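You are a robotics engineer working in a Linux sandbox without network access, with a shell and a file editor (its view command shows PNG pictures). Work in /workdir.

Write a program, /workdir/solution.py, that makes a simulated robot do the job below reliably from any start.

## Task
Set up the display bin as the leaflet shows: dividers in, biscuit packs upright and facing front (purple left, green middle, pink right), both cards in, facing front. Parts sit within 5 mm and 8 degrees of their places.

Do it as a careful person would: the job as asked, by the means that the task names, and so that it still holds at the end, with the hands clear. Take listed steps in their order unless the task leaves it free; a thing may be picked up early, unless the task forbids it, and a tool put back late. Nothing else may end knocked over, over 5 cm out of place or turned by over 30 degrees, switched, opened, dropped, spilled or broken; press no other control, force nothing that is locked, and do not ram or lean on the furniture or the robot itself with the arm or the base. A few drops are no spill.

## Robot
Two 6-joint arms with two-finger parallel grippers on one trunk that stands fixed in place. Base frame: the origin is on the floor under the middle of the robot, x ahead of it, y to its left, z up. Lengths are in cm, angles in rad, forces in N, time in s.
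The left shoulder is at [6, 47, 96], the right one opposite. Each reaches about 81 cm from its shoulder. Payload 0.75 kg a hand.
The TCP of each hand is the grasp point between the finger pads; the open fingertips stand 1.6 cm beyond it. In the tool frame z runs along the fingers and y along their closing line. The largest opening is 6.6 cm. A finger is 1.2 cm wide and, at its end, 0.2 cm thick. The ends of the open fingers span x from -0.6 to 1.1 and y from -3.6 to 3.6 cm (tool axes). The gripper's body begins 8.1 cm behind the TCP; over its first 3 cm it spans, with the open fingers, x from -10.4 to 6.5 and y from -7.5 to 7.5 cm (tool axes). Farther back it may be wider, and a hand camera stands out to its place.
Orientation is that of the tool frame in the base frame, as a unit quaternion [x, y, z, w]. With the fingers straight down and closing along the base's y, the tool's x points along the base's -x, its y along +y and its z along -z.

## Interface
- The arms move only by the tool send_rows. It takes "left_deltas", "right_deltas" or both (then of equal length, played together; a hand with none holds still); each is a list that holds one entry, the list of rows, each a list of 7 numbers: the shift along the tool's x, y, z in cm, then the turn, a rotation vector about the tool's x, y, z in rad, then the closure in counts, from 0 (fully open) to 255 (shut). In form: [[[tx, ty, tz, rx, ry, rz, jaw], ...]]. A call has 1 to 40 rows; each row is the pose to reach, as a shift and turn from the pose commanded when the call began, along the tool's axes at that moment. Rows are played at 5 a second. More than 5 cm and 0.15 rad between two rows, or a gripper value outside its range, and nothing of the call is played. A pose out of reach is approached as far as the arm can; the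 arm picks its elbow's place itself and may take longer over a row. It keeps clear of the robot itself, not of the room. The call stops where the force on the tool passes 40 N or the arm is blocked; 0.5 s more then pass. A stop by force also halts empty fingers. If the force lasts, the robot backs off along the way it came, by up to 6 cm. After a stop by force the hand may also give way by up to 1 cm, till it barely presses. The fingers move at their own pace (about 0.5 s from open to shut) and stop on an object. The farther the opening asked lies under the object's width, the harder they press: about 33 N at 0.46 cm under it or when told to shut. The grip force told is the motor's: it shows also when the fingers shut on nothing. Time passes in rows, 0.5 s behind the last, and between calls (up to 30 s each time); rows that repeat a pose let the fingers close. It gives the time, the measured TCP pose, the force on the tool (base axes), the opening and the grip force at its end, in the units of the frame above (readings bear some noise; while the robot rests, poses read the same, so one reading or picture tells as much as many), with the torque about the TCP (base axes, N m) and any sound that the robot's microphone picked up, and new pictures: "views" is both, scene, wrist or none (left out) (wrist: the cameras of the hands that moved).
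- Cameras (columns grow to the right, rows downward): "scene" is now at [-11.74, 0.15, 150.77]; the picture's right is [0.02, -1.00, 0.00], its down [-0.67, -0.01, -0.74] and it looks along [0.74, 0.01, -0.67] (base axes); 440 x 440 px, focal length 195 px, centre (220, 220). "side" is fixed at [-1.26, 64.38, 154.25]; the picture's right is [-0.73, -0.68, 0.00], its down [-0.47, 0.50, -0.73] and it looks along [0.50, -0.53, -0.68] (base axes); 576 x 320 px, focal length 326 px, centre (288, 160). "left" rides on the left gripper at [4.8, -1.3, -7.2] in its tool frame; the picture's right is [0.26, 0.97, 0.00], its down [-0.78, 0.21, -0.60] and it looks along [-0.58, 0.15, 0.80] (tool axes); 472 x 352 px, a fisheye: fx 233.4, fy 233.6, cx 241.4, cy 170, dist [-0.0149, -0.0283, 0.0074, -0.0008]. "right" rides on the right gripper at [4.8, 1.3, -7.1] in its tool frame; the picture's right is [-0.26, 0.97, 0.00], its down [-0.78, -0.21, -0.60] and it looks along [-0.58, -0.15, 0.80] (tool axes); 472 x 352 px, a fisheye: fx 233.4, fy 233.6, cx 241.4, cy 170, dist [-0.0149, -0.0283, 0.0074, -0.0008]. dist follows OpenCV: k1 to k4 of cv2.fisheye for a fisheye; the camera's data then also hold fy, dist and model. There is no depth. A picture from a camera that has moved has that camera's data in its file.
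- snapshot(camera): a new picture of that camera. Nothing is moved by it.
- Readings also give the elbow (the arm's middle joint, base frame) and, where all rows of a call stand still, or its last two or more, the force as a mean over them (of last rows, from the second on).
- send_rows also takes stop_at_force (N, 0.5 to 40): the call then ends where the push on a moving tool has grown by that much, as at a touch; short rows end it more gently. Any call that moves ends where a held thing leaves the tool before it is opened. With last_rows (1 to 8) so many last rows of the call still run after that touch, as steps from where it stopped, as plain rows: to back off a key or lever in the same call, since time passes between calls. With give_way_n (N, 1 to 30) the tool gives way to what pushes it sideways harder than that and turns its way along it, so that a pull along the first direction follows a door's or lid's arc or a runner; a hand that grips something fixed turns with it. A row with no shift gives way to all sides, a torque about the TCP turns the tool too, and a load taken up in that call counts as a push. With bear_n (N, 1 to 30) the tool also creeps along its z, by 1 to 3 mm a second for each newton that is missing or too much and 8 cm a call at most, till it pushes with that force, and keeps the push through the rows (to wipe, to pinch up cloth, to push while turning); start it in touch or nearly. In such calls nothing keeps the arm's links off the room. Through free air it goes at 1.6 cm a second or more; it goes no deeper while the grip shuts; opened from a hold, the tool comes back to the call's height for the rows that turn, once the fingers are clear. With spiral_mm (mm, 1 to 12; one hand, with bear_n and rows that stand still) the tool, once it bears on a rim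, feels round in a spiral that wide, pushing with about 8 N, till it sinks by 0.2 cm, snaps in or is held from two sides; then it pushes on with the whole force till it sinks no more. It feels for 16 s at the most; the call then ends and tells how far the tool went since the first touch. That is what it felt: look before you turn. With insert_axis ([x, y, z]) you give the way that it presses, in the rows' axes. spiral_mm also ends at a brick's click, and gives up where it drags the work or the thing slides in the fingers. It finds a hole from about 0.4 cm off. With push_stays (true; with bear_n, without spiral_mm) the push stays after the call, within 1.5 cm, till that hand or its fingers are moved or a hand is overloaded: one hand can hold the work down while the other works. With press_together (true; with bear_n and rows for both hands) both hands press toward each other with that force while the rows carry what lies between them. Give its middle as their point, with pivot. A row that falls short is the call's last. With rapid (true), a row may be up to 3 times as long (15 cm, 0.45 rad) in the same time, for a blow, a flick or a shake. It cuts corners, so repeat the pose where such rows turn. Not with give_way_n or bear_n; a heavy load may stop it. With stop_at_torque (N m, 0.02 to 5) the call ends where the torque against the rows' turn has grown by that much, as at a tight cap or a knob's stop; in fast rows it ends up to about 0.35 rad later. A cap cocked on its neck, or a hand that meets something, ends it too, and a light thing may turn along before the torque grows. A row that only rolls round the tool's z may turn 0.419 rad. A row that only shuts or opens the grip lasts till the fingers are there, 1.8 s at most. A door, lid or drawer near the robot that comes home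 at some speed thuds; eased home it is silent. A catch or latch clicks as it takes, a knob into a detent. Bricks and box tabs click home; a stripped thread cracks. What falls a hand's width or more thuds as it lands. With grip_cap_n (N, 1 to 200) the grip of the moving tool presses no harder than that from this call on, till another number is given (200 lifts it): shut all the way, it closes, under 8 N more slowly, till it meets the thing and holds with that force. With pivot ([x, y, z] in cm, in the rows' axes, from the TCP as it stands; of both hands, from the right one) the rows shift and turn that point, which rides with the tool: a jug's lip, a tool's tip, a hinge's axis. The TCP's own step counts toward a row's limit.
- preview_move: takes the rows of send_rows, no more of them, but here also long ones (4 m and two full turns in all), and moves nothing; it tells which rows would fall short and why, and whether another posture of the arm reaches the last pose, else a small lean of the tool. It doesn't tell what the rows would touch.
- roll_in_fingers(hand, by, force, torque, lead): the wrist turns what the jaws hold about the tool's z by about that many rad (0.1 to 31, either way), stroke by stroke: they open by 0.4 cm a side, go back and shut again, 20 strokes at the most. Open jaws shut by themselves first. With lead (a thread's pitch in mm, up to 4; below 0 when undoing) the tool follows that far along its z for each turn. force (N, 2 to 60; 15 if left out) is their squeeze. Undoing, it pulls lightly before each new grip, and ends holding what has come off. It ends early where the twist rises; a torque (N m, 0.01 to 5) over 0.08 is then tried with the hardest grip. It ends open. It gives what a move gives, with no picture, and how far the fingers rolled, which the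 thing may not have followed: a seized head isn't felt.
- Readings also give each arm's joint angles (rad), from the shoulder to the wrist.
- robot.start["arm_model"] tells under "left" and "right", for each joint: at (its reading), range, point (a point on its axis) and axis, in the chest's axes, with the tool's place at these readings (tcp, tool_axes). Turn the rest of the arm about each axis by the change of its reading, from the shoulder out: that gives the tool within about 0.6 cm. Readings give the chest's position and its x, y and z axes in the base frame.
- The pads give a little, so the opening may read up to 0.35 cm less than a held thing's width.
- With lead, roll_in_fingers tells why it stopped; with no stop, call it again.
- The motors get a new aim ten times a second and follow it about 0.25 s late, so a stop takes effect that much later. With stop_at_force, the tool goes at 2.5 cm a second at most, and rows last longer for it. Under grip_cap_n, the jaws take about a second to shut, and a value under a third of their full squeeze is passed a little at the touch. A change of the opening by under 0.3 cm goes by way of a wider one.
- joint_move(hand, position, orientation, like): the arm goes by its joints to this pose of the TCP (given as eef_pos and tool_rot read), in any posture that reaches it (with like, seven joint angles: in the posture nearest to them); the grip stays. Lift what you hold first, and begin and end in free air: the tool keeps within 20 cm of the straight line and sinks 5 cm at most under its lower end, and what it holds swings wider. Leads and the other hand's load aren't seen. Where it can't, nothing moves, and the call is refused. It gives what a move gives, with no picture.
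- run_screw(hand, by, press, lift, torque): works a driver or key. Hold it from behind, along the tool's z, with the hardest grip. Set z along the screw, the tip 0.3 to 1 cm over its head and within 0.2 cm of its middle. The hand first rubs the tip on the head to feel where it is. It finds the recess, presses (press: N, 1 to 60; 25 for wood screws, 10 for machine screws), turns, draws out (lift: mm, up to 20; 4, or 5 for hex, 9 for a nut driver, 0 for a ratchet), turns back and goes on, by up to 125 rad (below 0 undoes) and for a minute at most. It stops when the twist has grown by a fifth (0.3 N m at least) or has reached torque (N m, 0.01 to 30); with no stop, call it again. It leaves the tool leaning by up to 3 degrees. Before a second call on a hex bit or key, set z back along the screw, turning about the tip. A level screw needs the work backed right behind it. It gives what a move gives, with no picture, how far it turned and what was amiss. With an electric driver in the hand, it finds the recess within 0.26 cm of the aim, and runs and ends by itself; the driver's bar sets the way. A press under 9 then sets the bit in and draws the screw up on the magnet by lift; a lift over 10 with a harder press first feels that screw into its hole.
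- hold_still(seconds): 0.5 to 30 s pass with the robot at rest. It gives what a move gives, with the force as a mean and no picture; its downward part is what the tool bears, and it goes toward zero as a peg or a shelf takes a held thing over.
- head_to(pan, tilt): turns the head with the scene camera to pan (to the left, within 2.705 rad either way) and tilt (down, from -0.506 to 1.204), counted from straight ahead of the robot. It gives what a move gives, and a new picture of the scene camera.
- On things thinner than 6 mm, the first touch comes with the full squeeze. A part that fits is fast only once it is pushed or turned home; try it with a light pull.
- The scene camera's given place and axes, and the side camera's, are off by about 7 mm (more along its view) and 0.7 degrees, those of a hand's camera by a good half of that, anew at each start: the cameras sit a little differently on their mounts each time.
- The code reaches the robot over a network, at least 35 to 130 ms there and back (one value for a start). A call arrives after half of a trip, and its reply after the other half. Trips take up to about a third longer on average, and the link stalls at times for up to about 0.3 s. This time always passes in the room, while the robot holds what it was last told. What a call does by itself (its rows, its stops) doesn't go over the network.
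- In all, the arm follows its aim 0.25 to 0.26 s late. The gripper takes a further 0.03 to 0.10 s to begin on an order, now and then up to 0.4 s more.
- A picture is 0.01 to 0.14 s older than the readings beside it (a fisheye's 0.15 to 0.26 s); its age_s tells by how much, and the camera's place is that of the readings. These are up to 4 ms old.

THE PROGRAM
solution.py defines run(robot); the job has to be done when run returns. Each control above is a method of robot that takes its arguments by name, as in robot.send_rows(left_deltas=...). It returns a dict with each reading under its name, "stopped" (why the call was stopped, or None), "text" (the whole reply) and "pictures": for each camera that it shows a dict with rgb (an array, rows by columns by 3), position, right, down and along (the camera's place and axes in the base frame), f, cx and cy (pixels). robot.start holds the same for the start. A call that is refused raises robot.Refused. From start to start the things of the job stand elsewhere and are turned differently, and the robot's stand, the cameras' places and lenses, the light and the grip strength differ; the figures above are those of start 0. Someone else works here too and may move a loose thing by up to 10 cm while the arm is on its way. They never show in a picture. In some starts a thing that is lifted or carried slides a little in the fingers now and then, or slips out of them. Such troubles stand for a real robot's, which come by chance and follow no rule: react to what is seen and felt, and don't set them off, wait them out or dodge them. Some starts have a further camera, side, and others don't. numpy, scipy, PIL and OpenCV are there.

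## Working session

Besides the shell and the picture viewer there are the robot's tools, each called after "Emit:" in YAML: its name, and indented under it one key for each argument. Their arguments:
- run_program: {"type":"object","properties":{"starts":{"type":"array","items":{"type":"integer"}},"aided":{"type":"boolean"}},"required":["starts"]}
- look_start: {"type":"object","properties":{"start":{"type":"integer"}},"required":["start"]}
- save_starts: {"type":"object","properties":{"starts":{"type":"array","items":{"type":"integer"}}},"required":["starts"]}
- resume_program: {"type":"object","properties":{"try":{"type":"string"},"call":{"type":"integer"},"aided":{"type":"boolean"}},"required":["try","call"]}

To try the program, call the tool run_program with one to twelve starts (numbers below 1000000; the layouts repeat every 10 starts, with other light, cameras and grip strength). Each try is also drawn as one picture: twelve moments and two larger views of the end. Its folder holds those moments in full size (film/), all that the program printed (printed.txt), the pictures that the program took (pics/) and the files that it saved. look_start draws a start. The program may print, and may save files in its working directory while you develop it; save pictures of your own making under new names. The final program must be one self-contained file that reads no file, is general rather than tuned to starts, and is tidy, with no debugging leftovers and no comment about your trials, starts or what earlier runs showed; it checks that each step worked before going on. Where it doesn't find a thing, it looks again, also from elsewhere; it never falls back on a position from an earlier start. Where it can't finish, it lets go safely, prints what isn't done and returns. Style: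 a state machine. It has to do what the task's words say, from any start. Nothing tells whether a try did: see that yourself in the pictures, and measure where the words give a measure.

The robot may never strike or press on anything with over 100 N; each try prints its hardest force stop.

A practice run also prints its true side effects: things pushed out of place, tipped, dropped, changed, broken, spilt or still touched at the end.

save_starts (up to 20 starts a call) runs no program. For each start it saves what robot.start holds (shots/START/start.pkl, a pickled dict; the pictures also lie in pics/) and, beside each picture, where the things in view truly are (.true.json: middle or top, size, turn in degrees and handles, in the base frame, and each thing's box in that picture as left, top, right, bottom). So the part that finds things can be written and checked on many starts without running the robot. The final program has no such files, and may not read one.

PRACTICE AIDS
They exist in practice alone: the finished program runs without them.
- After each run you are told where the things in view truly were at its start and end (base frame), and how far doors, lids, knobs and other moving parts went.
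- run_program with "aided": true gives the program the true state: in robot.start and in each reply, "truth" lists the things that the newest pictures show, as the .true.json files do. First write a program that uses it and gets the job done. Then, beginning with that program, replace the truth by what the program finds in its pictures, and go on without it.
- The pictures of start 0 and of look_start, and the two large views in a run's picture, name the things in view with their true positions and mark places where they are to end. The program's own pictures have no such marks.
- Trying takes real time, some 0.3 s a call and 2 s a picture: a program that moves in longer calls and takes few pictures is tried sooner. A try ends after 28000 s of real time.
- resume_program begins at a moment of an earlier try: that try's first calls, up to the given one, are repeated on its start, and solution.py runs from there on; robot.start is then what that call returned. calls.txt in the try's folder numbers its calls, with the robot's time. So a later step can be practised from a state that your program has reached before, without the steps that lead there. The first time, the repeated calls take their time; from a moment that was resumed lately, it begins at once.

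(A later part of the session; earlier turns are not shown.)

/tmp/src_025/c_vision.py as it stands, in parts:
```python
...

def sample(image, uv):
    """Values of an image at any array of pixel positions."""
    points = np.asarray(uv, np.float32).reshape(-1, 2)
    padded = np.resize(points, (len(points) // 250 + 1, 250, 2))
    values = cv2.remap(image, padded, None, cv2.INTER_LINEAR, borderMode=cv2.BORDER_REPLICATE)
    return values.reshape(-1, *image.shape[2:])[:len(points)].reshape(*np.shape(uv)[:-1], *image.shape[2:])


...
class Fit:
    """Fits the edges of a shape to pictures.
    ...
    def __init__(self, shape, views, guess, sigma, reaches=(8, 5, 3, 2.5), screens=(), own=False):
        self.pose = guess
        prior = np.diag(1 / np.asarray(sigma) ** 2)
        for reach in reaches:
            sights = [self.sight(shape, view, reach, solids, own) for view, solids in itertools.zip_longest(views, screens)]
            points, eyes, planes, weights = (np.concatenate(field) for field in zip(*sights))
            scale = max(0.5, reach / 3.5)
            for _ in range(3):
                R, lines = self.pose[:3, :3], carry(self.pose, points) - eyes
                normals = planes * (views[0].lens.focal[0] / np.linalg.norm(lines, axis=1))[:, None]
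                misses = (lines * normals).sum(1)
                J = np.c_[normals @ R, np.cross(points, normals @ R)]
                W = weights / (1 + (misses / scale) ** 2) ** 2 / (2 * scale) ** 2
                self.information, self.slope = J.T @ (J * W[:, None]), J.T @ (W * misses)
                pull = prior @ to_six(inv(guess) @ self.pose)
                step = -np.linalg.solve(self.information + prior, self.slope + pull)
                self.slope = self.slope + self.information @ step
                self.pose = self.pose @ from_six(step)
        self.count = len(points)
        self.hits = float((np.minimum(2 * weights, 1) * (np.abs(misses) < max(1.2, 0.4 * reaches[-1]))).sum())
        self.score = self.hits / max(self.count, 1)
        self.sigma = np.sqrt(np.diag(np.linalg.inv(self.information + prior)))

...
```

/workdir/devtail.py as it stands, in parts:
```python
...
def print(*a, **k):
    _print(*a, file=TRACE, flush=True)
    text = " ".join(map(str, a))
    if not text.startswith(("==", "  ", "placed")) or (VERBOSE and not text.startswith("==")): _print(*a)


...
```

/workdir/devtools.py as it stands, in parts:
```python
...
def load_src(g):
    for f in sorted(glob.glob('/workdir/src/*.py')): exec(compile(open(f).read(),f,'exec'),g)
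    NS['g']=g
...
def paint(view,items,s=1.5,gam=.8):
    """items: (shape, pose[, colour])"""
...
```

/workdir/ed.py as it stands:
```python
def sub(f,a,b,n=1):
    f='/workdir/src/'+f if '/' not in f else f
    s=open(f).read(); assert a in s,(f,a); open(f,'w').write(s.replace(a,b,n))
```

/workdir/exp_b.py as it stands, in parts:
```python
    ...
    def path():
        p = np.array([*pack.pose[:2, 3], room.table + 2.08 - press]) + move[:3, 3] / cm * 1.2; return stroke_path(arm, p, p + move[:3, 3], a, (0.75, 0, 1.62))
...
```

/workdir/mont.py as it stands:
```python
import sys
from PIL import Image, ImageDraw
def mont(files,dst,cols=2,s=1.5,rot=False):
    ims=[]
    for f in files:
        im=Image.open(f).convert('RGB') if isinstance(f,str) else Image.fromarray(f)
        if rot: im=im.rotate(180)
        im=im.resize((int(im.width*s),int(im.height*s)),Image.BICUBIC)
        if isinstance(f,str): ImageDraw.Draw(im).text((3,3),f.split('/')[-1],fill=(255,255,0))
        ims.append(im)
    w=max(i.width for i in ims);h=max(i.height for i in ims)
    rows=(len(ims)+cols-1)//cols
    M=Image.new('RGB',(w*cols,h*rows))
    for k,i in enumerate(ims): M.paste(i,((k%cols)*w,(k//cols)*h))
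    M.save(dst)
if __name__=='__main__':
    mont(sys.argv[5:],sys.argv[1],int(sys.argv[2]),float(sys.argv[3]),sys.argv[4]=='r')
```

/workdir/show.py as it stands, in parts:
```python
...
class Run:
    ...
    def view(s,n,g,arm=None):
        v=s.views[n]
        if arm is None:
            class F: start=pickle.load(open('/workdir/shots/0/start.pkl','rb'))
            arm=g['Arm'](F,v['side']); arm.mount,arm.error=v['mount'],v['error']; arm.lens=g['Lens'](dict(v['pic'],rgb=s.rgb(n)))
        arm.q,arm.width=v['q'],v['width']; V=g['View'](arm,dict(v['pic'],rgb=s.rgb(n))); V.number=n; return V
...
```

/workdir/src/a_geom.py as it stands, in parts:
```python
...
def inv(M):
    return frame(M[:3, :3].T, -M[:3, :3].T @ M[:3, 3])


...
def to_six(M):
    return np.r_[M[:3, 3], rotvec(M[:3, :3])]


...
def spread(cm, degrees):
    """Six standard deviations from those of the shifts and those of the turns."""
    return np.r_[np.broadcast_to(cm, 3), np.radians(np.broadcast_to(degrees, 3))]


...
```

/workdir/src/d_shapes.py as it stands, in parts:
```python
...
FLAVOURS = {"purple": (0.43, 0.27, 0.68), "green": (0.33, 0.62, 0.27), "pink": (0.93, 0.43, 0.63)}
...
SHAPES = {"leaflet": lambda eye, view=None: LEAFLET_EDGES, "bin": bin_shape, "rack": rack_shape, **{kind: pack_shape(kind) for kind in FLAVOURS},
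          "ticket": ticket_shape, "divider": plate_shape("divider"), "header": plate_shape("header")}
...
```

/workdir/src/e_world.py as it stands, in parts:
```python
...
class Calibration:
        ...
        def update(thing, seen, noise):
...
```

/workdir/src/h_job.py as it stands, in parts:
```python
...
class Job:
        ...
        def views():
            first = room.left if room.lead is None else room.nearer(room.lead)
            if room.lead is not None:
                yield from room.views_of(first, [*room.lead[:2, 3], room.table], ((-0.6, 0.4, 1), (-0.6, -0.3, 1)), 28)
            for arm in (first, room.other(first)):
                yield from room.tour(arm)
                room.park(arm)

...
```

```bash
cd /workdir; cat show.py tr.py ed.py plan.py devtools.py; ls runs | tail -30; du -sh runs; df -h /workdir | tail -1
```

```text
"""show.py RUN out cols scale n1 n2 ... (call numbers of snapshots, ranges a-b allowed) [raw] [crop=x0,y0,x1,y1]"""
from devtools import *
from PIL import Image
from mont import mont
class Run:
    def __init__(s,name):
        s.dir=sorted(glob.glob(f'/workdir/runs/{name}*'))[0]; s.log=pickle.load(open(s.dir+'/log.pkl','rb')); s.files=None
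        s.views={v['n']:v for v in s.log['views']}; s.calls={c[0]:c for c in s.log['calls']}
    def rgb(s,n):
        v=s.views[n]; F=sorted(glob.glob(f"{s.dir}/pics/*_{v['side']}.png"),key=lambda f:int(os.path.basename(f).split('_')[0]))
        mine=[w['n'] for w in s.log['views'] if w['side']==v['side']]; k=mine.index(n)-len(mine)
        for f in ([F[k]] if -k<=len(F) else [])+F:
            a=np.asarray(Image.open(f).convert('RGB'))
            if int(a.astype(np.int64).sum())==v['sum']: return a
    def view(s,n,g,arm=None):
        v=s.views[n]
        if arm is None:
            class F: start=pickle.load(open('/workdir/shots/0/start.pkl','rb'))
            arm=g['Arm'](F,v['side']); arm.mount,arm.error=v['mount'],v['error']; arm.lens=g['Lens'](dict(v['pic'],rgb=s.rgb(n)))
        arm.q,arm.width=v['q'],v['width']; V=g['View'](arm,dict(v['pic'],rgb=s.rgb(n))); V.number=n; return V
    def job(s,call,g,robot=None):
        f=sorted(glob.glob(f'{s.dir}/snaps/{call:04d}_*.pkl'))[-1] if call>=0 else sorted(glob.glob(f'{s.dir}/snaps/*.pkl'))[-1]
        class U(pickle.Unpickler):
            def persistent_load(u,p): return robot if p=='robot' else None if p=='none' else g['PLACES'][p] if isinstance(p,int) else g[p]
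        return U(open(f,'rb')).load()[1]
    def painted(s,n,sc,raw=False,crop=None):
        im=cv2.resize((255*(s.rgb(n)/255.)**.8).astype(np.uint8),None,fx=sc,fy=sc,interpolation=cv2.INTER_CUBIC); best={}
        for f in s.log['fits']:
            if f['n']==n and f['uv'] is not None:
                key=(f['kind'],) if f['kind'] in('bin','group') else (f['kind'],*np.round(f['pose'][:3,3]/3))
                if key not in best or f['hits']>=best[key]['hits']: best[key]=f
        if not raw:
            for f in best.values():
                for a in f['uv'].astype(float): cv2.circle(im,tuple(((a+.5)*sc*16-8).astype(int)),13,(0,255,255) if f['score']>.7 else (255,0,0),-1,cv2.LINE_AA,4)
        im=np.ascontiguousarray(im[::-1,::-1])
        if crop: im=np.ascontiguousarray(im[int(crop[1]*sc):int(crop[3]*sc),int(crop[0]*sc):int(crop[2]*sc)])
        cv2.putText(im,'%d%s '%(n,s.views[n]['side'][0])+' '.join('%s%.2f/%d'%(f['kind'][:2],f['score'],f['count']) for f in best.values()),(3,14),0,.45,(255,255,0),1,cv2.LINE_AA)
        return im
if __name__=='__main__':
    r=Run(sys.argv[1]); N=[]; crop=None
    for a in sys.argv[5:]:
        if a.startswith('crop='): crop=[int(x) for x in a[5:].split(',')]
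        elif a!='raw': lo,hi=(a.split('-')*2)[:2]; N+=[n for n in r.views if int(lo)<=n<=int(hi)]
    print(N); mont([r.painted(n,float(sys.argv[4]),'raw' in sys.argv,crop) for n in N],f'/workdir/v/{sys.argv[2]}.png',int(sys.argv[3]),1)
"""tr.py RUN lo hi : goals, misses and forces of the moves"""
from show import *
g={}; load_src(g); globals().update({k:v for k,v in g.items() if k[0]!='_'})
def moves(name,lo,hi):
    r=Run(name); c=max(int(os.path.basename(f)[:4]) for f in glob.glob(r.dir+'/snaps/*') if int(os.path.basename(f)[:4])<=lo); job=r.job(c,g)
    for n,side,fn,before,goal,way,q,cmd,held in r.log['notes']:
        if lo<=n<=hi:
            arm=getattr(job.room,side); rep=r.calls[n][3]; P=arm.true_pose(goal)
            print(n,side[0],fn[:3],P[:3,3].round(1),'tilt %.0f'%np.degrees(np.arccos(-P[2,2])),'miss',(arm.true_pose(q)-P)[:3,3],'F',rep[side+'_wrist_force'],'w',rep[side+'_width'],'q2 %.3f q3 %.2f'%(goal[1],goal[2]))
    return r,job
if __name__=='__main__': moves(sys.argv[1],int(sys.argv[2]),int(sys.argv[3]))
def sub(f,a,b,n=1):
    f='/workdir/src/'+f if '/' not in f else f
    s=open(f).read(); assert a in s,(f,a); open(f,'w').write(s.replace(a,b,n))
"""planning-level dry run: ideal vision and physics. plan.py layout[:seed] ..."""
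from devtools import *
from fake import Fake
import time, collections
g={}; load_src(g); globals().update({k:v for k,v in g.items() if k[0]!='_'})
L=pickle.load(open('/workdir/layouts.pkl','rb'))
LEAF={0:(70.6,1),2:(71.8,2),5:(72.5,-1),9:(73.1,-5.3)}
def ideal():
    Arm.command=lambda s,q,w:s.read_pose(q)
    Room.look=lambda s,a:None
    Room.observe=lambda s,v:[s.bin,*s.packs]
    Room.sight_rack=lambda s,v,cm:True
    Room.sight_display=lambda s,v,cm:s.bin.pose
    class F: score=1;count=50;hits=50
    def refit(s,t,*a,**k): f=F(); f.pose=t.pose; return f
    Room.refit=refit
    def fit(shape,views,guess,*a,**k): f=F(); f.pose=guess; return f
    g['Fit']=fit
    Work.fits=lambda s,a,w:True
    g['print']=lambda *a:None if str(a[0]).startswith(('  ','placed','push from')) else print('   ',*a)
def setup(n,seed=None):
    l=L[n]; job=Job(Fake(n)); room=job.room; job.calibrated=True; rng=np.random.default_rng(seed)
    for a in room.arms: a.error=np.zeros_like(a.error); a.error[3:6]=rng.uniform(-1.2,1.2,3)*(seed is not None)
    room.bin=Thing('bin',flat(*l['bin'][:2,3],74,heading(l['bin']))); room.rack=Thing('rack',flat(*l['rack'][0][:2],74,l['rack'][1]))
    room.stock={i:Thing(k,room.rack.pose@groove(i)) for i,k in enumerate(STOCK)}
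    room.leaflet=Thing('leaflet',flat(*LEAF.get(n,(71.5,l['bin'][1,3]+2)),74,0))
    room.packs=[Thing(k,flat(*p[:2,3],75.03,heading(p))) for k,p in l['packs']]
    if len(room.packs)<15: room.packs.append(Thing('pink',flat(50,-21,75.03,-85)))
    if seed is not None:
        for p in rng.choice(room.packs,3,False):
            for _ in range(100):
                a=rng.uniform(0,6.28); d=rng.uniform(4,10); P=shift(d*np.cos(a),d*np.sin(a))@p.pose@turn('z',rng.uniform(-180,180))
                if room.clutter([p]).clearance(carry(P,p.skin))>.3 and abs(P[1,3]-l['bin'][1,3])<53 and np.hypot(P[0,3]-6,abs(P[1,3])-47)<73 and P[0,3]>25: p.pose=P; break
    for a in room.arms: room.park(a)
    return job
if __name__=='__main__':
    ideal()
    for arg in sys.argv[1:]:
        n,*seed=map(int,arg.split(':')); job=setup(n,*seed); t=time.time(); C=collections.Counter(); T=collections.Counter()
        while job.state:
            s=job.state; t1=time.time(); job.step(); C[s]+=1; T[s]=max(T[s],time.time()-t1)
            if s=='put_down' and job.picker and job.pack.pose[1,3]*job.picker.sign<0: print('    across',job.pack.pose[:2,3],heading(job.pack.pose))
        print(arg,'undone',job.undone,{k:C[k] for k in('shift_pack','push_pack','pull_rack','return_rack','recover')},'%.0fs'%(time.time()-t),'slowest',[(k,round(v,1)) for k,v in T.most_common(2)])
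"""development helpers: loading the sources, recording, snapshots, drawing"""
import glob, pickle, os, sys, json, types, numpy as np, cv2
np.set_printoptions(precision=2,suppress=True,linewidth=170)
NS={}
def source(): return ''.join(open(f).read() for f in sorted(glob.glob('/workdir/src/*.py')))
def load_src(g):
    for f in sorted(glob.glob('/workdir/src/*.py')): exec(compile(open(f).read(),f,'exec'),g)
    NS['g']=g
def truth(s):
    seen={}
    for c in ['scene','side','left','right']:
        try: d=json.load(open(f'/workdir/shots/{s%10}/pics/000_{c}.true.json'))
        except Exception: continue
        for t in d['things']: seen[(t['name'],tuple(t['centre']))]=t
    return list(seen.values())
def paint(view,items,s=1.5,gam=.8):
    """items: (shape, pose[, colour])"""
    g=NS['g']; im=cv2.resize((255*(np.clip(view.rgb-6,0,255)/255.)**gam).astype(np.uint8),None,fx=s,fy=s,interpolation=cv2.INTER_CUBIC)
    for it in items:
        e=it[0](g['carry'](g['inv'](it[1]),view.pose[:3,3]),view).at(it[1])
        if not len(e.points): continue
        uv=view.pixels(e.points); fr=g['sample'](view.free,uv)>.99
        for a,f in zip(uv,fr):
            if f: cv2.circle(im,tuple(((a+.5)*s*16-8).astype(int)),14,it[2] if len(it)>2 else (0,255,255),-1,cv2.LINE_AA,4)
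    return im
014_start0
015_start0
016_start0
017_start0
018_start0
018_start2
019_start2
020_start2
021_start2
021_start3
021_start5
022_start2
023_start2
024_start2
025_start2
025_start3
025_start5
025_start7
026_start1
026_start10
026_start11
026_start12
026_start13
026_start14
026_start15
026_start16
026_start17
026_start18
026_start19
026_start67
2.3G	runs
/dev/vda        252G  4.1G   78G   6% /
```

View /workdir/start0/pics/000_side.png

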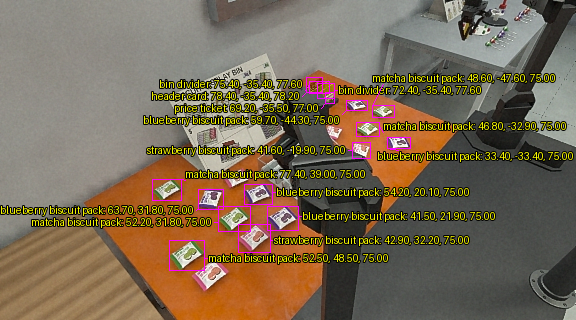

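```bash
cd /workdir; ls runs/026_start11 runs/026_start11/film | head -40; tail -30 runs/026_start11/printed.txt; grep -n "placed\|down\|off" runs/026_start11/trace.txt | head -80
```

```text
runs/026_start11:
calls.txt
film
film.png
log.pkl
pics
printed.txt
snaps
solution.py
trace.txt

runs/026_start11/film:
00_0s.png
01_47s.png
02_98s.png
03_165s.png
04_261s.png
05_406s.png
06_561s.png
07_734s.png
08_908s.png
09_1118s.png
10_1386s.png
11_1654s.png
push from [71.69 32.99] -87 expect [69.94 32.88] -46
push from [64.65 19.57] -115 expect [63.05 20.29] -73
pink pack 1, insert: the pink part does not show in the right hand
calls 1085 pictures 218 robot time 1654.1 real 1282 cpu 126
7:== 110 put_down t=171
10:== 124 put_down t=195
18:  off [-2.33  1.23 -2.48 -2.34  2.32 -0.74]
20:  off [-0.39  2.47  0.08 -0.4   1.22  0.19]
22:  off [-0.81  0.08 -0.47 -0.81  0.55  0.24]
24:  down [-0.4  1.7 -0.2 -0.   0.1 -0.4]
25:placed left divider 0.89/48 [-0.   1.7 -0.3 -0.2  0.5 -0.5]
31:  off [-1.92  4.1   0.92 -1.92  3.95  0.84]
33:  off [ 0.21 -1.98 -0.27  0.21 -2.17 -0.79]
35:  off [-0.17  0.27  0.16 -0.17  0.79  0.04]
37:  down [ 0.2  2.5  0.4 -0.2  0.1 -0.4]
38:placed right divider 0.91/70 [ 0.3  1.6  0.3 -0.6  0.3 -0.6]
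46:  off [ 0.65  1.23 -0.72  0.65  1.52 -0.38]
48:  down [-1.   3.6  1.2  0.1  0.1 -0.4]
49:placed purple pack 5 0.92/39 [-0.9 -1.4  0.1  0.8 -1.2  0.7]
57:  off [ 0.14 -0.54 -0.13  0.14 -0.79 -0.1 ]
59:  down [-0.4  4.3  1.3  0.1 -0.1 -0.1]
60:placed purple pack 4 0.88/38 [-0.1 -1.4  0.1  0.5 -0.9  0.9]
68:  off [-2.39  4.6  -1.37 -2.39  4.19 -1.32]
70:  off [-1.69  3.39 -1.01 -1.69  3.03 -0.78]
72:  off [ 0.68 -1.35  0.55  0.68 -1.22  0.56]
74:  down [ 0.9  1.3  0.7 -0.2  0.2  0.9]
75:placed purple pack 3 0.88/33 [ 0.7 -1.  -0.4  0.  -0.3 -0. ]
83:  off [ 0.12  0.04 -1.07  0.11  0.39 -0.54]
85:  down [0.9 0.7 1.3 0.  0.1 1.1]
86:placed purple pack 2 0.90/33 [ 0.2 -0.4  0.3 -0.1 -0.7  0.3]
100:  off [ 1.12 -0.81 -0.29  1.11  0.13 -0.06]
102:  down [-0.4  2.4  0.8 -0.1  0.1  1. ]
103:placed purple pack 1 0.80/32 [-0.2 -0.8 -0.  -0.1 -0.5  0.5]
111:  off [-1.73  2.59 -2.02 -1.73  1.88 -1.76]
113:  off [-0.83  1.28 -0.53 -0.83  0.41 -0.53]
115:  down [ 0.1  4.   0.6 -0.   0.4  1.8]
116:placed green pack 5 0.97/38 [ 0.7 -1.4  0.1  0.6  0.6 -0.5]
124:  off [-1.61  3.49 -1.34 -1.61  2.97 -1.01]
126:  off [-0.37  1.55 -1.37 -0.37  1.36 -0.86]
128:  down [0.1 4.  0.6 0.1 0.3 1.1]
129:placed green pack 4 0.91/38 [-0.2 -1.1  0.4  0.4  0.8  0. ]
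137:  off [-1.16 -0.43  0.01 -1.16 -1.03  0.32]
139:  down [0.2 2.7 0.6 0.  0.1 0.1]
140:placed green pack 3 0.90/33 [ 0.7 -0.5  0.2  0.2  0.7  0.3]
148:  off [0.48 0.66 0.3  0.48 1.19 0.2 ]
150:  down [-1.7  4.6  1.3  0.  -0.1 -1. ]
151:placed green pack 2 0.85/33 [-1.7 -0.1  0.   0.  -1.4  0.7]
159:  off [-0.21 -0.8   0.15 -0.21 -0.18  0.07]
161:  down [-0.2  3.7  1.5  0.1 -0.2 -0.8]
162:placed green pack 1 0.88/33 [ 0.6 -0.9 -0.1  0.3 -1.   0.3]
170:  off [-1.25  3.   -1.86 -1.25  3.55 -1.24]
172:  off [0.03 0.06 0.35 0.03 0.03 0.33]
174:  down [-0.4  2.1  0.9 -0.   0.   0.4]
175:placed pink pack 5 0.81/33 [-1.2 -0.9 -0.6  0.2  0.   0.4]
183:  off [-0.67  0.49 -0.32 -0.67  0.39 -0.05]
185:  down [-0.6  4.1 -0.4  0.   0.1  0.2]
186:placed pink pack 4 0.76/33 [ 0.8 -0.3 -0.3  0.1  1.3 -0.6]
194:  off [-1.96  2.06  0.36 -1.96  2.59  0.38]
196:  off [ 1.03 -0.11 -0.21  1.03  0.79 -0.19]
198:  down [-1.8  3.4  1.  -0.  -0.1 -1.1]
199:placed pink pack 3 0.94/33 [-0.8 -0.8 -1.5 -0.1 -0.2  0.5]
207:  off [-0.43  1.03 -0.94 -0.43  1.75 -1.21]
209:  down [-1.6  5.3  1.4  0.3 -0.2 -1. ]
210:placed pink pack 2 0.90/33 [-0.7 -0.9 -1.4 -0.1 -0.3  0.6]
224:  off [ 0.73  0.51 -0.08  0.73  0.59 -0.16]
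232:  off [-0.53  0.86  0.44 -0.53  0.41  0.06]
235:  down [-1.1 18.8  0.1  0.1  0.   1.9]
236:placed pink pack 1 0.91/33 [-0.7 -0.  -0.4 -0.1  0.9 -0.2]
242:  off [-0.92 -0.93 -0.12 -0.92 -0.89 -0.02]
245:  down [ 0.1  1.6  0.3  0.   0.3 -0. ]
246:placed price ticket 1.00/66 [ 0.7  1.3 -0.3  0.3 -0.2  0.2]
252:  off [-1.6   6.62  0.47 -1.6   5.91 -0.03]
255:  off [-0.55  1.06  1.37 -0.56  0.68  0.68]
258:  down [-0.3  1.7  0.6 -0.   0.2  0.1]
259:placed header card 0.73/89 [ 0.   1.4  0.6  0.5  0.9 -0.5]
270:  table 74.06 offsets [array([-0.4, -0. ,  0.2,  1.4, -0.8,  0.4]), array([ 0.5,  0.3,  0.1, -1.5, -1. , -4.2])]
```

```bash
cd /workdir; grep -n "==\|off\|down\|placed\|grasp\|display" runs/026_start67/trace.txt | awk -F'[ :]' '{print}' | sed -n '195,250p'; python show.py 026_start11 a 3 1.15 300-375
```

```text
200:placed green pack 2 0.79/33 [-0.8 -0.6 -0.1  0.3 -0.9  0.5]
201:== 689 choose t=1091
202:== 689 take_pack t=1091
203:== 689 shift_pack t=1091
204:== 698 put_down t=1104
205:== 704 choose t=1113
206:== 704 take_pack t=1113
207:== 714 hand_over t=1130
208:  grasp 0.91/33 [ 1.7 -1.8 -0.7  0.6  0.1  1.3] 5.75
209:  grasp 0.95/40 [-1.2 -1.7 -0.9  0.1  0.3  0.2] 2.04
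210:== 725 insert t=1155
211:  grasp 0.76/50 [-0.3  0.1 -0.1 -0.  -0.  -0.6] 2.04
212:  off [-0.01 -0.29 -0.19 -0.02 -0.94 -0.27]
213:  grasp 0.80/26 [ 0.6  0.6 -0.1  0.   0.   1. ] 2.04
214:  down [ 0.7  2.9  0.2 -0.1 -0.2  1. ]
215:placed green pack 1 0.84/33 [ 0.2 -0.8  0.1  0.1  0.8  0.2]
216:== 749 choose t=1186
217:== 749 take_pack t=1186
218:== 758 hand_over t=1203
219:  grasp 0.81/36 [ 1.   1.1 -0.3  0.2 -0.7 -0.1] 5.75
220:  grasp 0.90/42 [-2.3 -1.4  0.  -0.6  0.9  0.2] 2.04
221:== 768 insert t=1222
222:  grasp 0.88/52 [ 0.3 -0.4 -0.4  0.  -0.  -0.2] 2.04
223:  off [ 0.27 -0.03 -0.96  0.26 -0.29 -0.53]
224:  grasp 0.77/26 [ 0.3  0.9 -0.1  0.  -0.   0.8] 2.04
225:  down [0.5 3.5 1.2 0.  0.  0.7]
226:placed pink pack 5 0.92/32 [ 0.2 -1.6 -0.3  0.5  0.   0.3]
227:== 791 choose t=1254
228:== 791 take_pack t=1254
229:== 799 hand_over t=1271
230:  grasp 0.88/33 [ 0.4 -0.5  0.3  0.9  0.  -0. ] 5.75
231:  grasp 0.88/41 [ 0.3 -0.1  0.6 -0.7  0.6  0.5] 2.04
232:== 809 insert t=1290
233:  grasp 0.82/55 [ 0.4  0.2 -0.3  0.   0.  -0.1] 2.04
234:  off [ 0.52  0.72 -1.13  0.52  0.68 -1.05]
235:  display 0.44/227 [-2.8 -0.9  1.2  0.1  0.  -0.2]
237:== 825 recover t=1310
238:== 828 choose t=1316
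239:== 828 insert t=1316
240:  grasp 0.81/54 [-0.3  0.8 -0.3  0.   0.  -0.3] 2.04
241:  off [0.54 0.26 0.03 0.54 0.13 0.  ]
242:  display 0.48/232 [-0.9  0.8 -0.2  0.1  0.   0.4]
244:== 844 recover t=1332
245:== 847 choose t=1337
246:== 847 insert t=1337
247:  grasp 0.84/55 [ 0.1 -1.  -0.3  0.   0.   0.1] 2.04
248:  off [ 0.81 -1.11 -0.4   0.81 -0.82 -0.35]
249:  display 0.48/267 [-0.8  0.4 -0.3  0.   0.   0.2]
251:== 862 recover t=1352
252:== 865 choose t=1358
253:== 865 insert t=1358
254:  grasp 0.84/55 [ 0.3  0.4 -0.3  0.   0.  -0. ] 2.04
255:  off [ 1.08 -0.59  0.53  1.08 -0.31  0.49]
256:  grasp 0.55/23 [-0.   0.3 -0.1  0.   0.   0.2] 2.04
258:== 879 recover t=1371
259:== 882 choose t=1377
[303, 311, 318, 327, 329, 333, 335, 339, 343, 354, 361, 372, 374]
```

View /workdir/v/a.png

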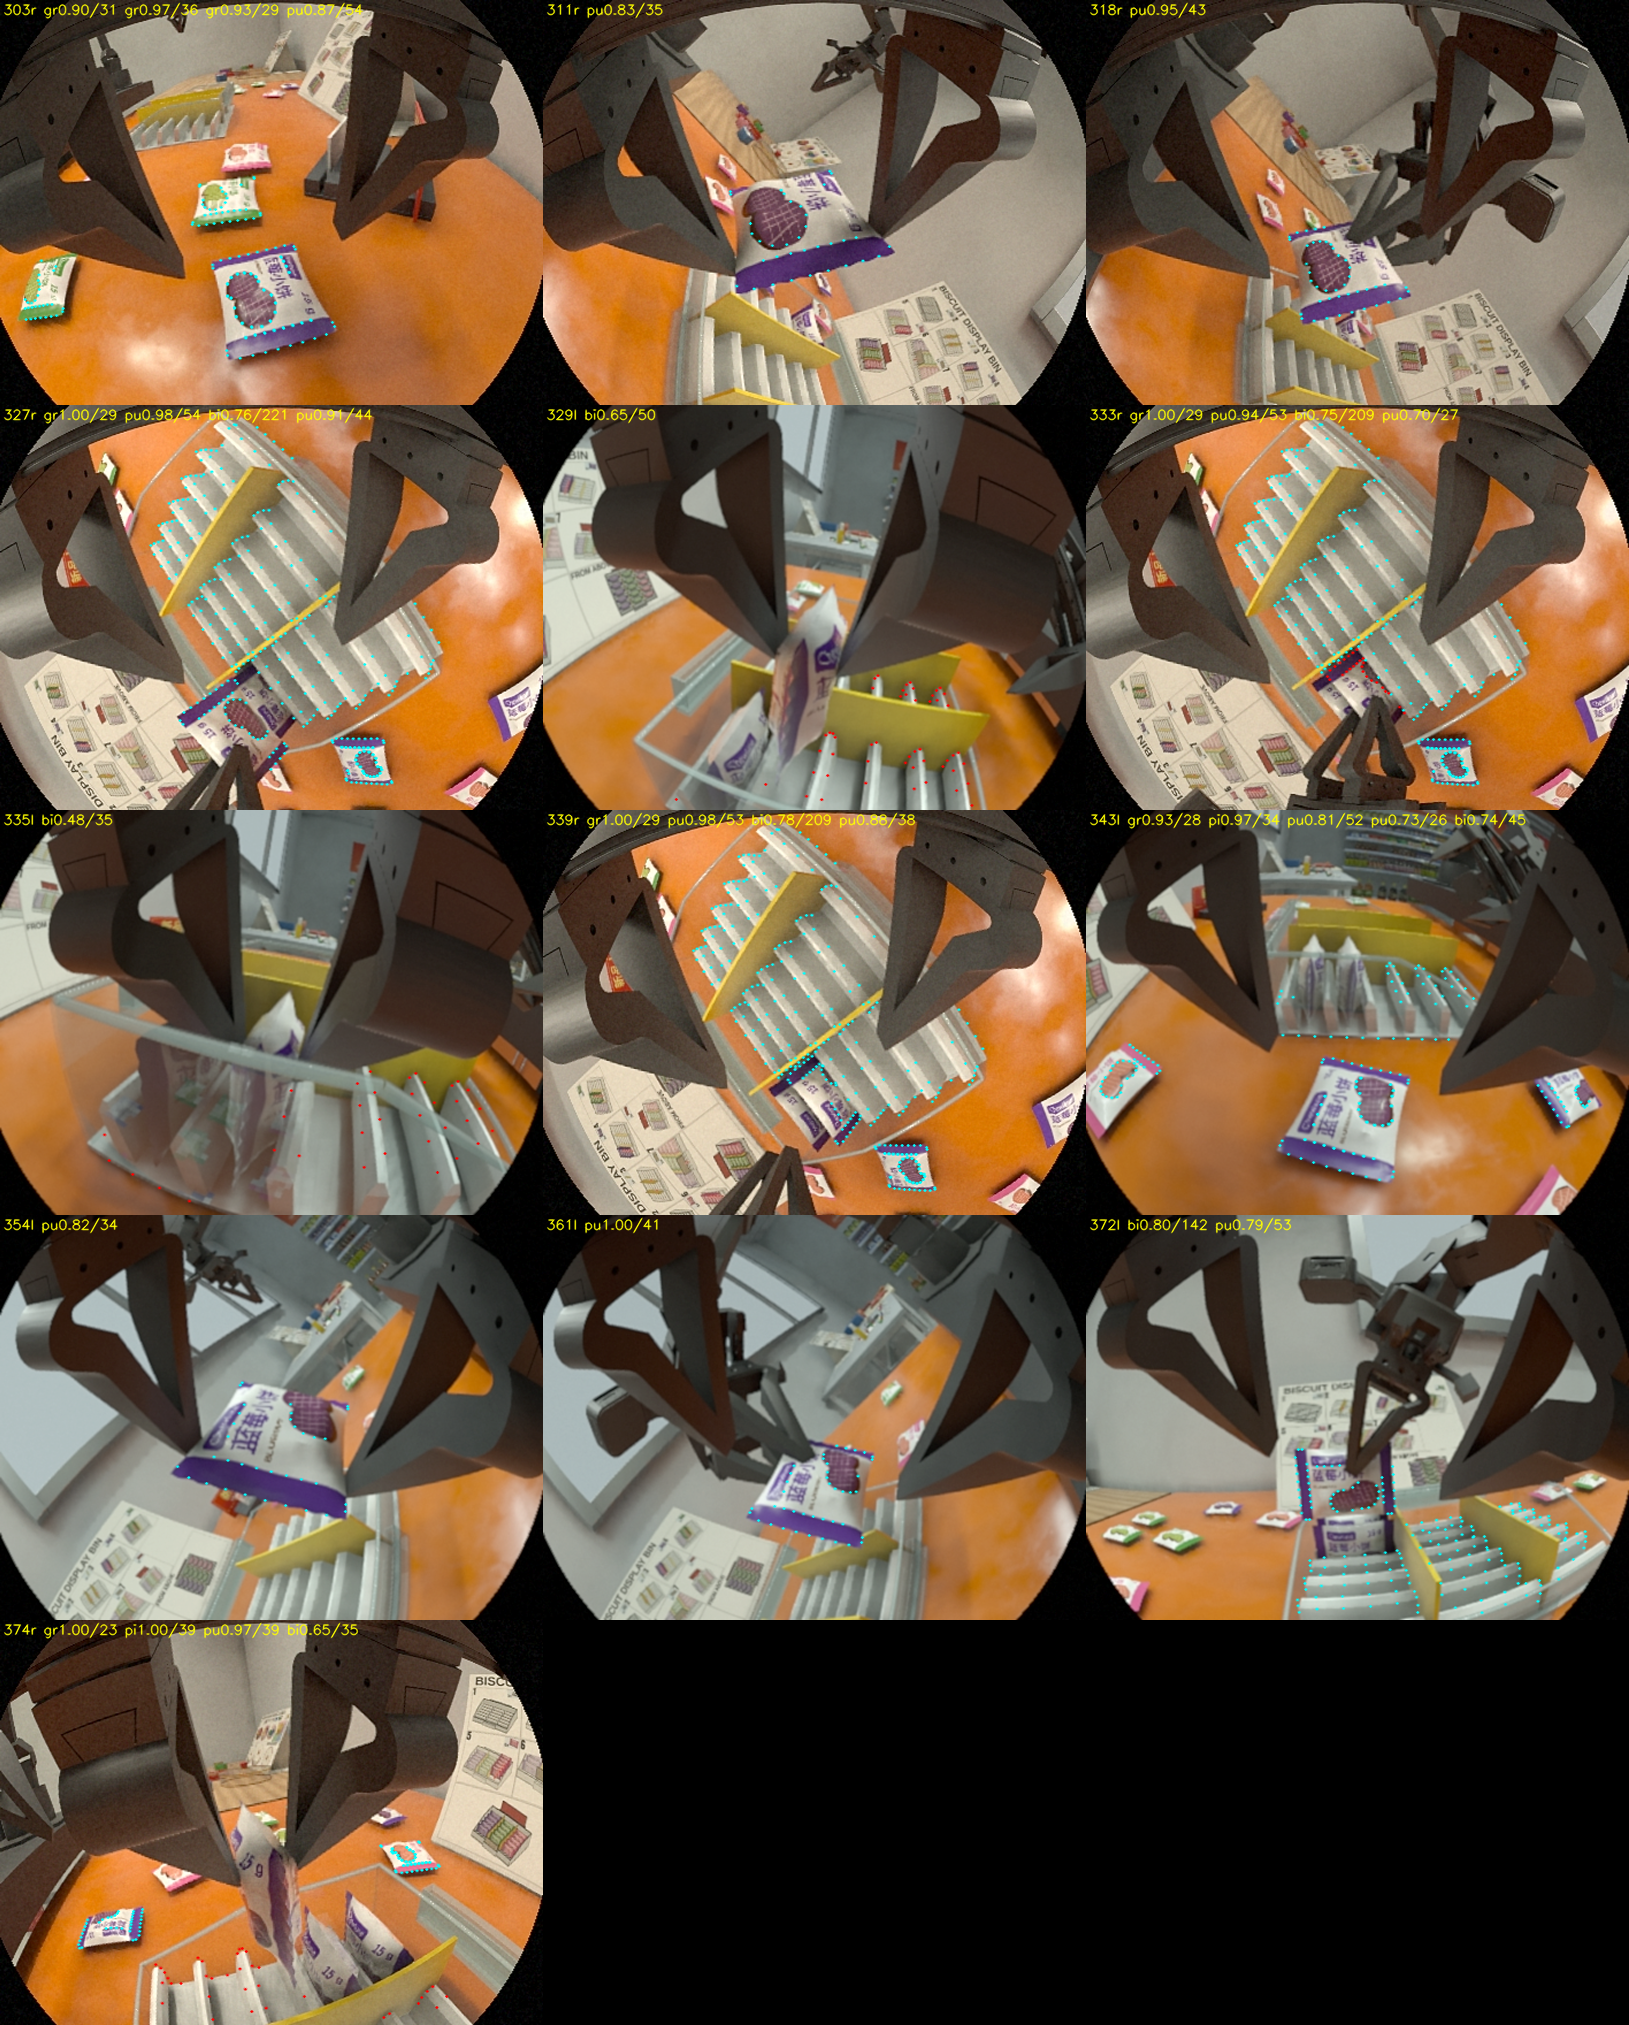

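```bash
cd /workdir; grep -n "does not show" -B3 runs/026_start10/trace.txt | head -30; grep -n "pink part does not show" -B4 runs/026_start10/trace.txt | head -24; for s in runs/026_start* runs/025_start*; do echo $s $(grep -c "has moved\|pack is not where" $s/trace.txt) $(grep -c "lost its hold" $s/trace.txt); done
```

```text
170-== 713 take_pack t=1184
171-== 722 hand_over t=1202
172-  grasp 0.53/30 [ 2.3  2.1 -1.4  0.9  2.1 -1.4] 5.76
173:green pack 1, hand_over: the green part does not show in the left hand
--
175-== 728 choose t=1217
176-== 728 hand_over t=1217
177-  grasp 0.53/30 [ 2.3  2.1 -1.4  0.9  2.2 -1.5] 5.76
178:green pack 1, hand_over: the green part does not show in the left hand
--
180-== 733 choose t=1222
181-== 733 hand_over t=1222
182-  grasp 0.53/30 [ 2.3  2.1 -1.5  0.9  2.3 -1.4] 5.76
183:green pack 1, hand_over: the green part does not show in the left hand
--
185-== 738 choose t=1226
186-== 738 hand_over t=1226
187-  grasp 0.53/30 [ 2.2  2.1 -1.3  1.   1.9 -1.5] 5.76
188:green pack 1, hand_over: the green part does not show in the left hand
--
190-== 743 choose t=1231
191-== 743 hand_over t=1231
192-  grasp 0.53/30 [ 2.3  2.1 -1.4  1.   2.  -1.5] 5.76
193:green pack 1, hand_over: the green part does not show in the left hand
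--
195-== 748 choose t=1236
196-== 748 hand_over t=1236
197-  grasp 0.53/30 [ 2.3  2.1 -1.4  1.   2.1 -1.4] 5.76
198:green pack 1, hand_over: the green part does not show in the left hand
--
238-  off [ 1.23 -2.79  2.83  1.23 -3.08  2.85]
239-  grasp 0.88/50 [ 0.5 -0.8 -0.3  0.   0.  -0. ] 2.05
240-  off [-0.45 -0.04 -0.18 -0.45 -0.34 -0.16]
241-  grasp 0.52/31 [-1.2 16.9 -0.   0.   0.   0.4] 2.05
242:pink pack 4, insert: the pink part does not show in the right hand
--
251-== 891 choose t=1442
252-== 891 take_pack t=1442
253-== 900 hand_over t=1457
254-  grasp 0.40/35 [-0.7 -2.3 -0.5 -2.3 -1.5  6.3] 5.72
255:pink pack 3, hand_over: the pink part does not show in the right hand
256-== 904 recover t=1472
257-== 906 choose t=1474
258-== 906 hand_over t=1474
259-  grasp 0.42/33 [-1.2 -0.4 -0.1  0.8 -1.2  1.1] 5.72
260:pink pack 3, hand_over: the pink part does not show in the right hand
261-== 909 recover t=1476
262-== 911 choose t=1479
263-== 911 hand_over t=1479
264-  grasp 0.42/33 [-1.3 -0.3 -0.3  0.9 -1.5  1. ] 5.72
265:pink pack 3, hand_over: the pink part does not show in the right hand
266-== 914 recover t=1481
267-== 916 choose t=1484
268-== 916 hand_over t=1484
runs/026_start1 0 0
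runs/026_start10 0 0
runs/026_start11 0 0
runs/026_start12 0 0
runs/026_start13 1 0
runs/026_start14 1 0
runs/026_start15 1 0
runs/026_start16 1 0
runs/026_start17 2 0
runs/026_start18 0 0
runs/026_start19 0 0
runs/026_start67 0 0
runs/025_start2 0 0
runs/025_start3 0 0
runs/025_start5 0 0
runs/025_start7 0 0
```

```bash
cd /workdir; grep -n "has moved\|not where\|shut to\|hold" runs/026_start1[3-7]/trace.txt runs/025*/trace.txt | head -20; python show.py 026_start10 a 3 1.3 723-727 901-904 907-909 crop=110,100,380,330
```

```text
runs/026_start13/trace.txt:7:left divider, shift_pack: a pack is not where it was
runs/026_start13/trace.txt:251:header card, take_plate: the right fingers shut to 0.00 cm, not to 0.25
runs/026_start14/trace.txt:22:left divider, shift_pack: a pack is not where it was
runs/026_start15/trace.txt:7:left divider, shift_pack: the left fingers shut to 0.00 cm, not to 5.80
runs/026_start15/trace.txt:11:left divider, shift_pack: a pack is not where it was
runs/026_start16/trace.txt:86:purple pack 4, take_pack: a pack is not where it was
runs/026_start17/trace.txt:40:right divider, take_plate: the rack holds no divider
runs/026_start17/trace.txt:44:right divider, take_plate: the rack holds no divider
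runs/026_start17/trace.txt:48:right divider, take_plate: the rack holds no divider
runs/026_start17/trace.txt:52:right divider, take_plate: the rack holds no divider
runs/026_start17/trace.txt:56:right divider, take_plate: the rack holds no divider
runs/026_start17/trace.txt:60:right divider, take_plate: the rack holds no divider
runs/026_start17/trace.txt:64:right divider, take_plate: the rack holds no divider
runs/026_start17/trace.txt:68:right divider, take_plate: the rack holds no divider
runs/026_start17/trace.txt:72:right divider, take_plate: the rack holds no divider
runs/026_start17/trace.txt:115:purple pack 2, take_pack: a pack is not where it was
runs/026_start17/trace.txt:256:pink pack 5, take_pack: a pack is not where it was
runs/026_start17/trace.txt:337:header card, insert: the bin is not where it was
runs/026_start17/trace.txt:342:header card, insert: the bin is not where it was
runs/026_start17/trace.txt:347:header card, insert: the bin is not where it was
[726, 904, 909]
```

View /workdir/v/a.png

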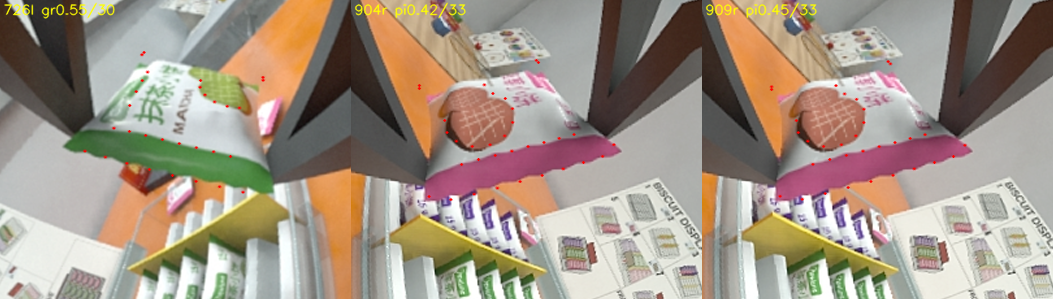

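```bash
cd /workdir; cp -r src /tmp/src_026; python - <<'E'
from ed import sub
sub('c_vision.py','''                normals = planes * (views[0].lens.focal[0] / np.linalg.norm(lines, axis=1))[:, None]
''','''                ranges = np.linalg.norm(lines, axis=1).clip(0 if own else NEAREST)
                normals = planes * (views[0].lens.focal[0] / ranges)[:, None]
''')
sub('c_vision.py','''

def sample(image, uv):''','''# Nearer than this, the shapes' own roughness counts for more than the pixels do.
NEAREST = 19.0


def sample(image, uv):''')
E
cat > t20.py <<'E'
from show import *
g={}; load_src(g); globals().update({k:v for k,v in g.items() if k[0]!='_'})
out=[]
for s in (10,11,12,13,14,15,16,17,18,19,67):
    r=Run(f'026_start{s}'); snaps=sorted((int(os.path.basename(f)[:4]),os.path.basename(f)[5:-4]) for f in glob.glob(r.dir+'/snaps/*'))
    rng=[(a,min([b for b,_ in snaps if b>a]+[9999])) for a,n in snaps if n=='hand_over']
    sc=[]
    for a,b in rng:
        vs=[n for n in r.views if a<n<=b]
        if not vs: continue
        n=vs[0]; F=[f for f in r.log['fits'] if f['n']==n]
        if not F or F[0]['kind'] not in FLAVOURS: continue
        V=r.view(n,g); f=F[0]
        fit=Fit(SHAPES[f['kind']],[V],f['guess'],spread(.5,5),(14,9,6,5))
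        sc.append((fit.score,f['score'],*(to_six(inv(f['guess'])@fit.pose)*[10,10,10,57,57,57])))
    sc=np.array(sc); print(s,'min %.2f med %.2f (old %.2f %.2f)'%(sc[:,0].min(),np.median(sc[:,0]),sc[:,1].min(),np.median(sc[:,1])),'mean',sc[:,2:].mean(0),'sd',sc[:,2:].std(0))
E
python t20.py
```

```text
10 min 0.77 med 0.85 (old 0.34 0.42) mean [-0.1   0.31 -0.24  0.58 -0.61  0.13] sd [1.19 0.98 0.41 0.26 1.3  0.64]
11 min 0.99 med 1.00 (old 0.76 0.82) mean [ 0.36  0.69  0.06  0.3  -0.05 -0.02] sd [1.06 1.25 0.58 0.22 0.19 0.88]
12 min 0.92 med 0.99 (old 0.55 0.76) mean [ 0.57  0.03 -0.24  0.29  0.39 -0.04] sd [1.   0.89 0.76 0.26 0.86 0.61]
13 min 0.94 med 1.00 (old 0.72 0.80) mean [ 0.32  0.19  0.04  0.3   0.14 -0.16] sd [0.69 0.87 0.51 0.19 0.15 0.71]
14 min 0.96 med 0.99 (old 0.71 0.83) mean [ 0.22  0.03  0.    0.35  0.36 -0.19] sd [1.17 1.25 0.38 0.14 0.88 0.75]
15 min 0.99 med 1.00 (old 0.73 0.82) mean [ 0.5   0.   -0.05  0.26  0.16 -0.04] sd [0.86 0.87 0.71 0.17 1.23 0.65]
16 min 0.92 med 1.00 (old 0.69 0.82) mean [ 0.22  0.16  0.03  0.16  0.38 -0.11] sd [0.83 1.08 0.67 0.23 0.85 0.7 ]
17 min 0.95 med 1.00 (old 0.66 0.79) mean [ 0.1   1.    0.36  0.34  0.3  -0.13] sd [0.68 0.97 0.54 0.21 0.43 0.58]
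18 min 0.94 med 1.00 (old 0.69 0.79) mean [ 0.26  0.43  0.17  0.42  0.04 -0.26] sd [0.72 1.12 0.35 0.18 0.19 0.65]
19 min 0.96 med 1.00 (old 0.72 0.81) mean [0.1  0.31 0.05 0.38 0.26 0.27] sd [0.84 0.96 0.53 0.22 0.24 0.67]
67 min 0.96 med 1.00 (old 0.75 0.86) mean [ 0.13 -0.16  0.08  0.41  0.23  0.47] sd [0.96 1.37 0.37 0.17 0.14 0.56]
```

```bash
cd /workdir; cat > t21.py <<'E'
from show import *
g={}; load_src(g); globals().update({k:v for k,v in g.items() if k[0]!='_'})
ims=[]
for s,n in ((10,904),(11,311),(10,726),(11,354)):
    r=Run(f'026_start{s}'); f=[f for f in r.log['fits'] if f['n']==n][0]; V=r.view(n,g)
    print(s,{k:v for k,v in r.views[n]['pic'].items() if k in('f','fy','cx','cy','dist')},to_six(r.views[n]['mount']))
    for sig in (spread(.5,5),spread(1,15)):
        fit=Fit(SHAPES[f['kind']],[V],f['guess'],sig,(20,14,9,6,5)); print(fit.score,(to_six(inv(f['guess'])@fit.pose)*[10,10,10,57,57,57]))
    im=paint(V,[(SHAPES[f['kind']],fit.pose)],2.2)[::-1,::-1]; ims.append(np.ascontiguousarray(im[int(120*2.2):int(290*2.2),int(130*2.2):int(370*2.2)]))
mont(ims,'/workdir/v/a.png',2,1)
E
python t21.py
```

```text
10 {'f': 233.4, 'cx': 241.4, 'cy': 170.0, 'fy': 233.6, 'dist': array([-0.01, -0.03,  0.01, -0.  ])} [ 4.8   1.36 -7.35 -0.45 -0.58  1.76]
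0.8580012330503175 [-0.89 -0.23 -0.18  0.93 -1.41  0.52]
0.9591032140182726 [-0.27 -0.14 -2.91  0.46 -7.07  0.4 ]
11 {'f': 233.4, 'cx': 241.4, 'cy': 170.0, 'fy': 233.6, 'dist': array([-0.01, -0.03,  0.01, -0.  ])} [ 5.24  1.3  -7.96 -0.44 -0.59  1.76]
1.0 [-1.16  1.4  -0.01  0.35 -0.34  1.04]
1.0 [-1.61  1.43 -0.23  0.45 -0.02  1.2 ]
10 {'f': 233.4, 'cx': 241.4, 'cy': 170.0, 'fy': 233.6, 'dist': array([-0.01, -0.03,  0.01, -0.  ])} [ 4.77 -0.66 -6.87 -0.55 -0.41  1.26]
0.7801563580830891 [ 1.95  1.8  -0.79  0.32  1.71 -0.71]
0.9871229138867609 [ 1.58  2.51 -3.05 -0.04  6.14 -0.2 ]
11 {'f': 233.4, 'cx': 241.4, 'cy': 170.0, 'fy': 233.6, 'dist': array([-0.01, -0.03,  0.01, -0.  ])} [ 4.68 -1.04 -7.29 -0.54 -0.41  1.26]
1.0 [ 1.35  0.69 -0.32  0.3  -0.18 -0.22]
1.0 [ 1.8   0.75 -0.49  0.39 -0.61 -0.22]
```

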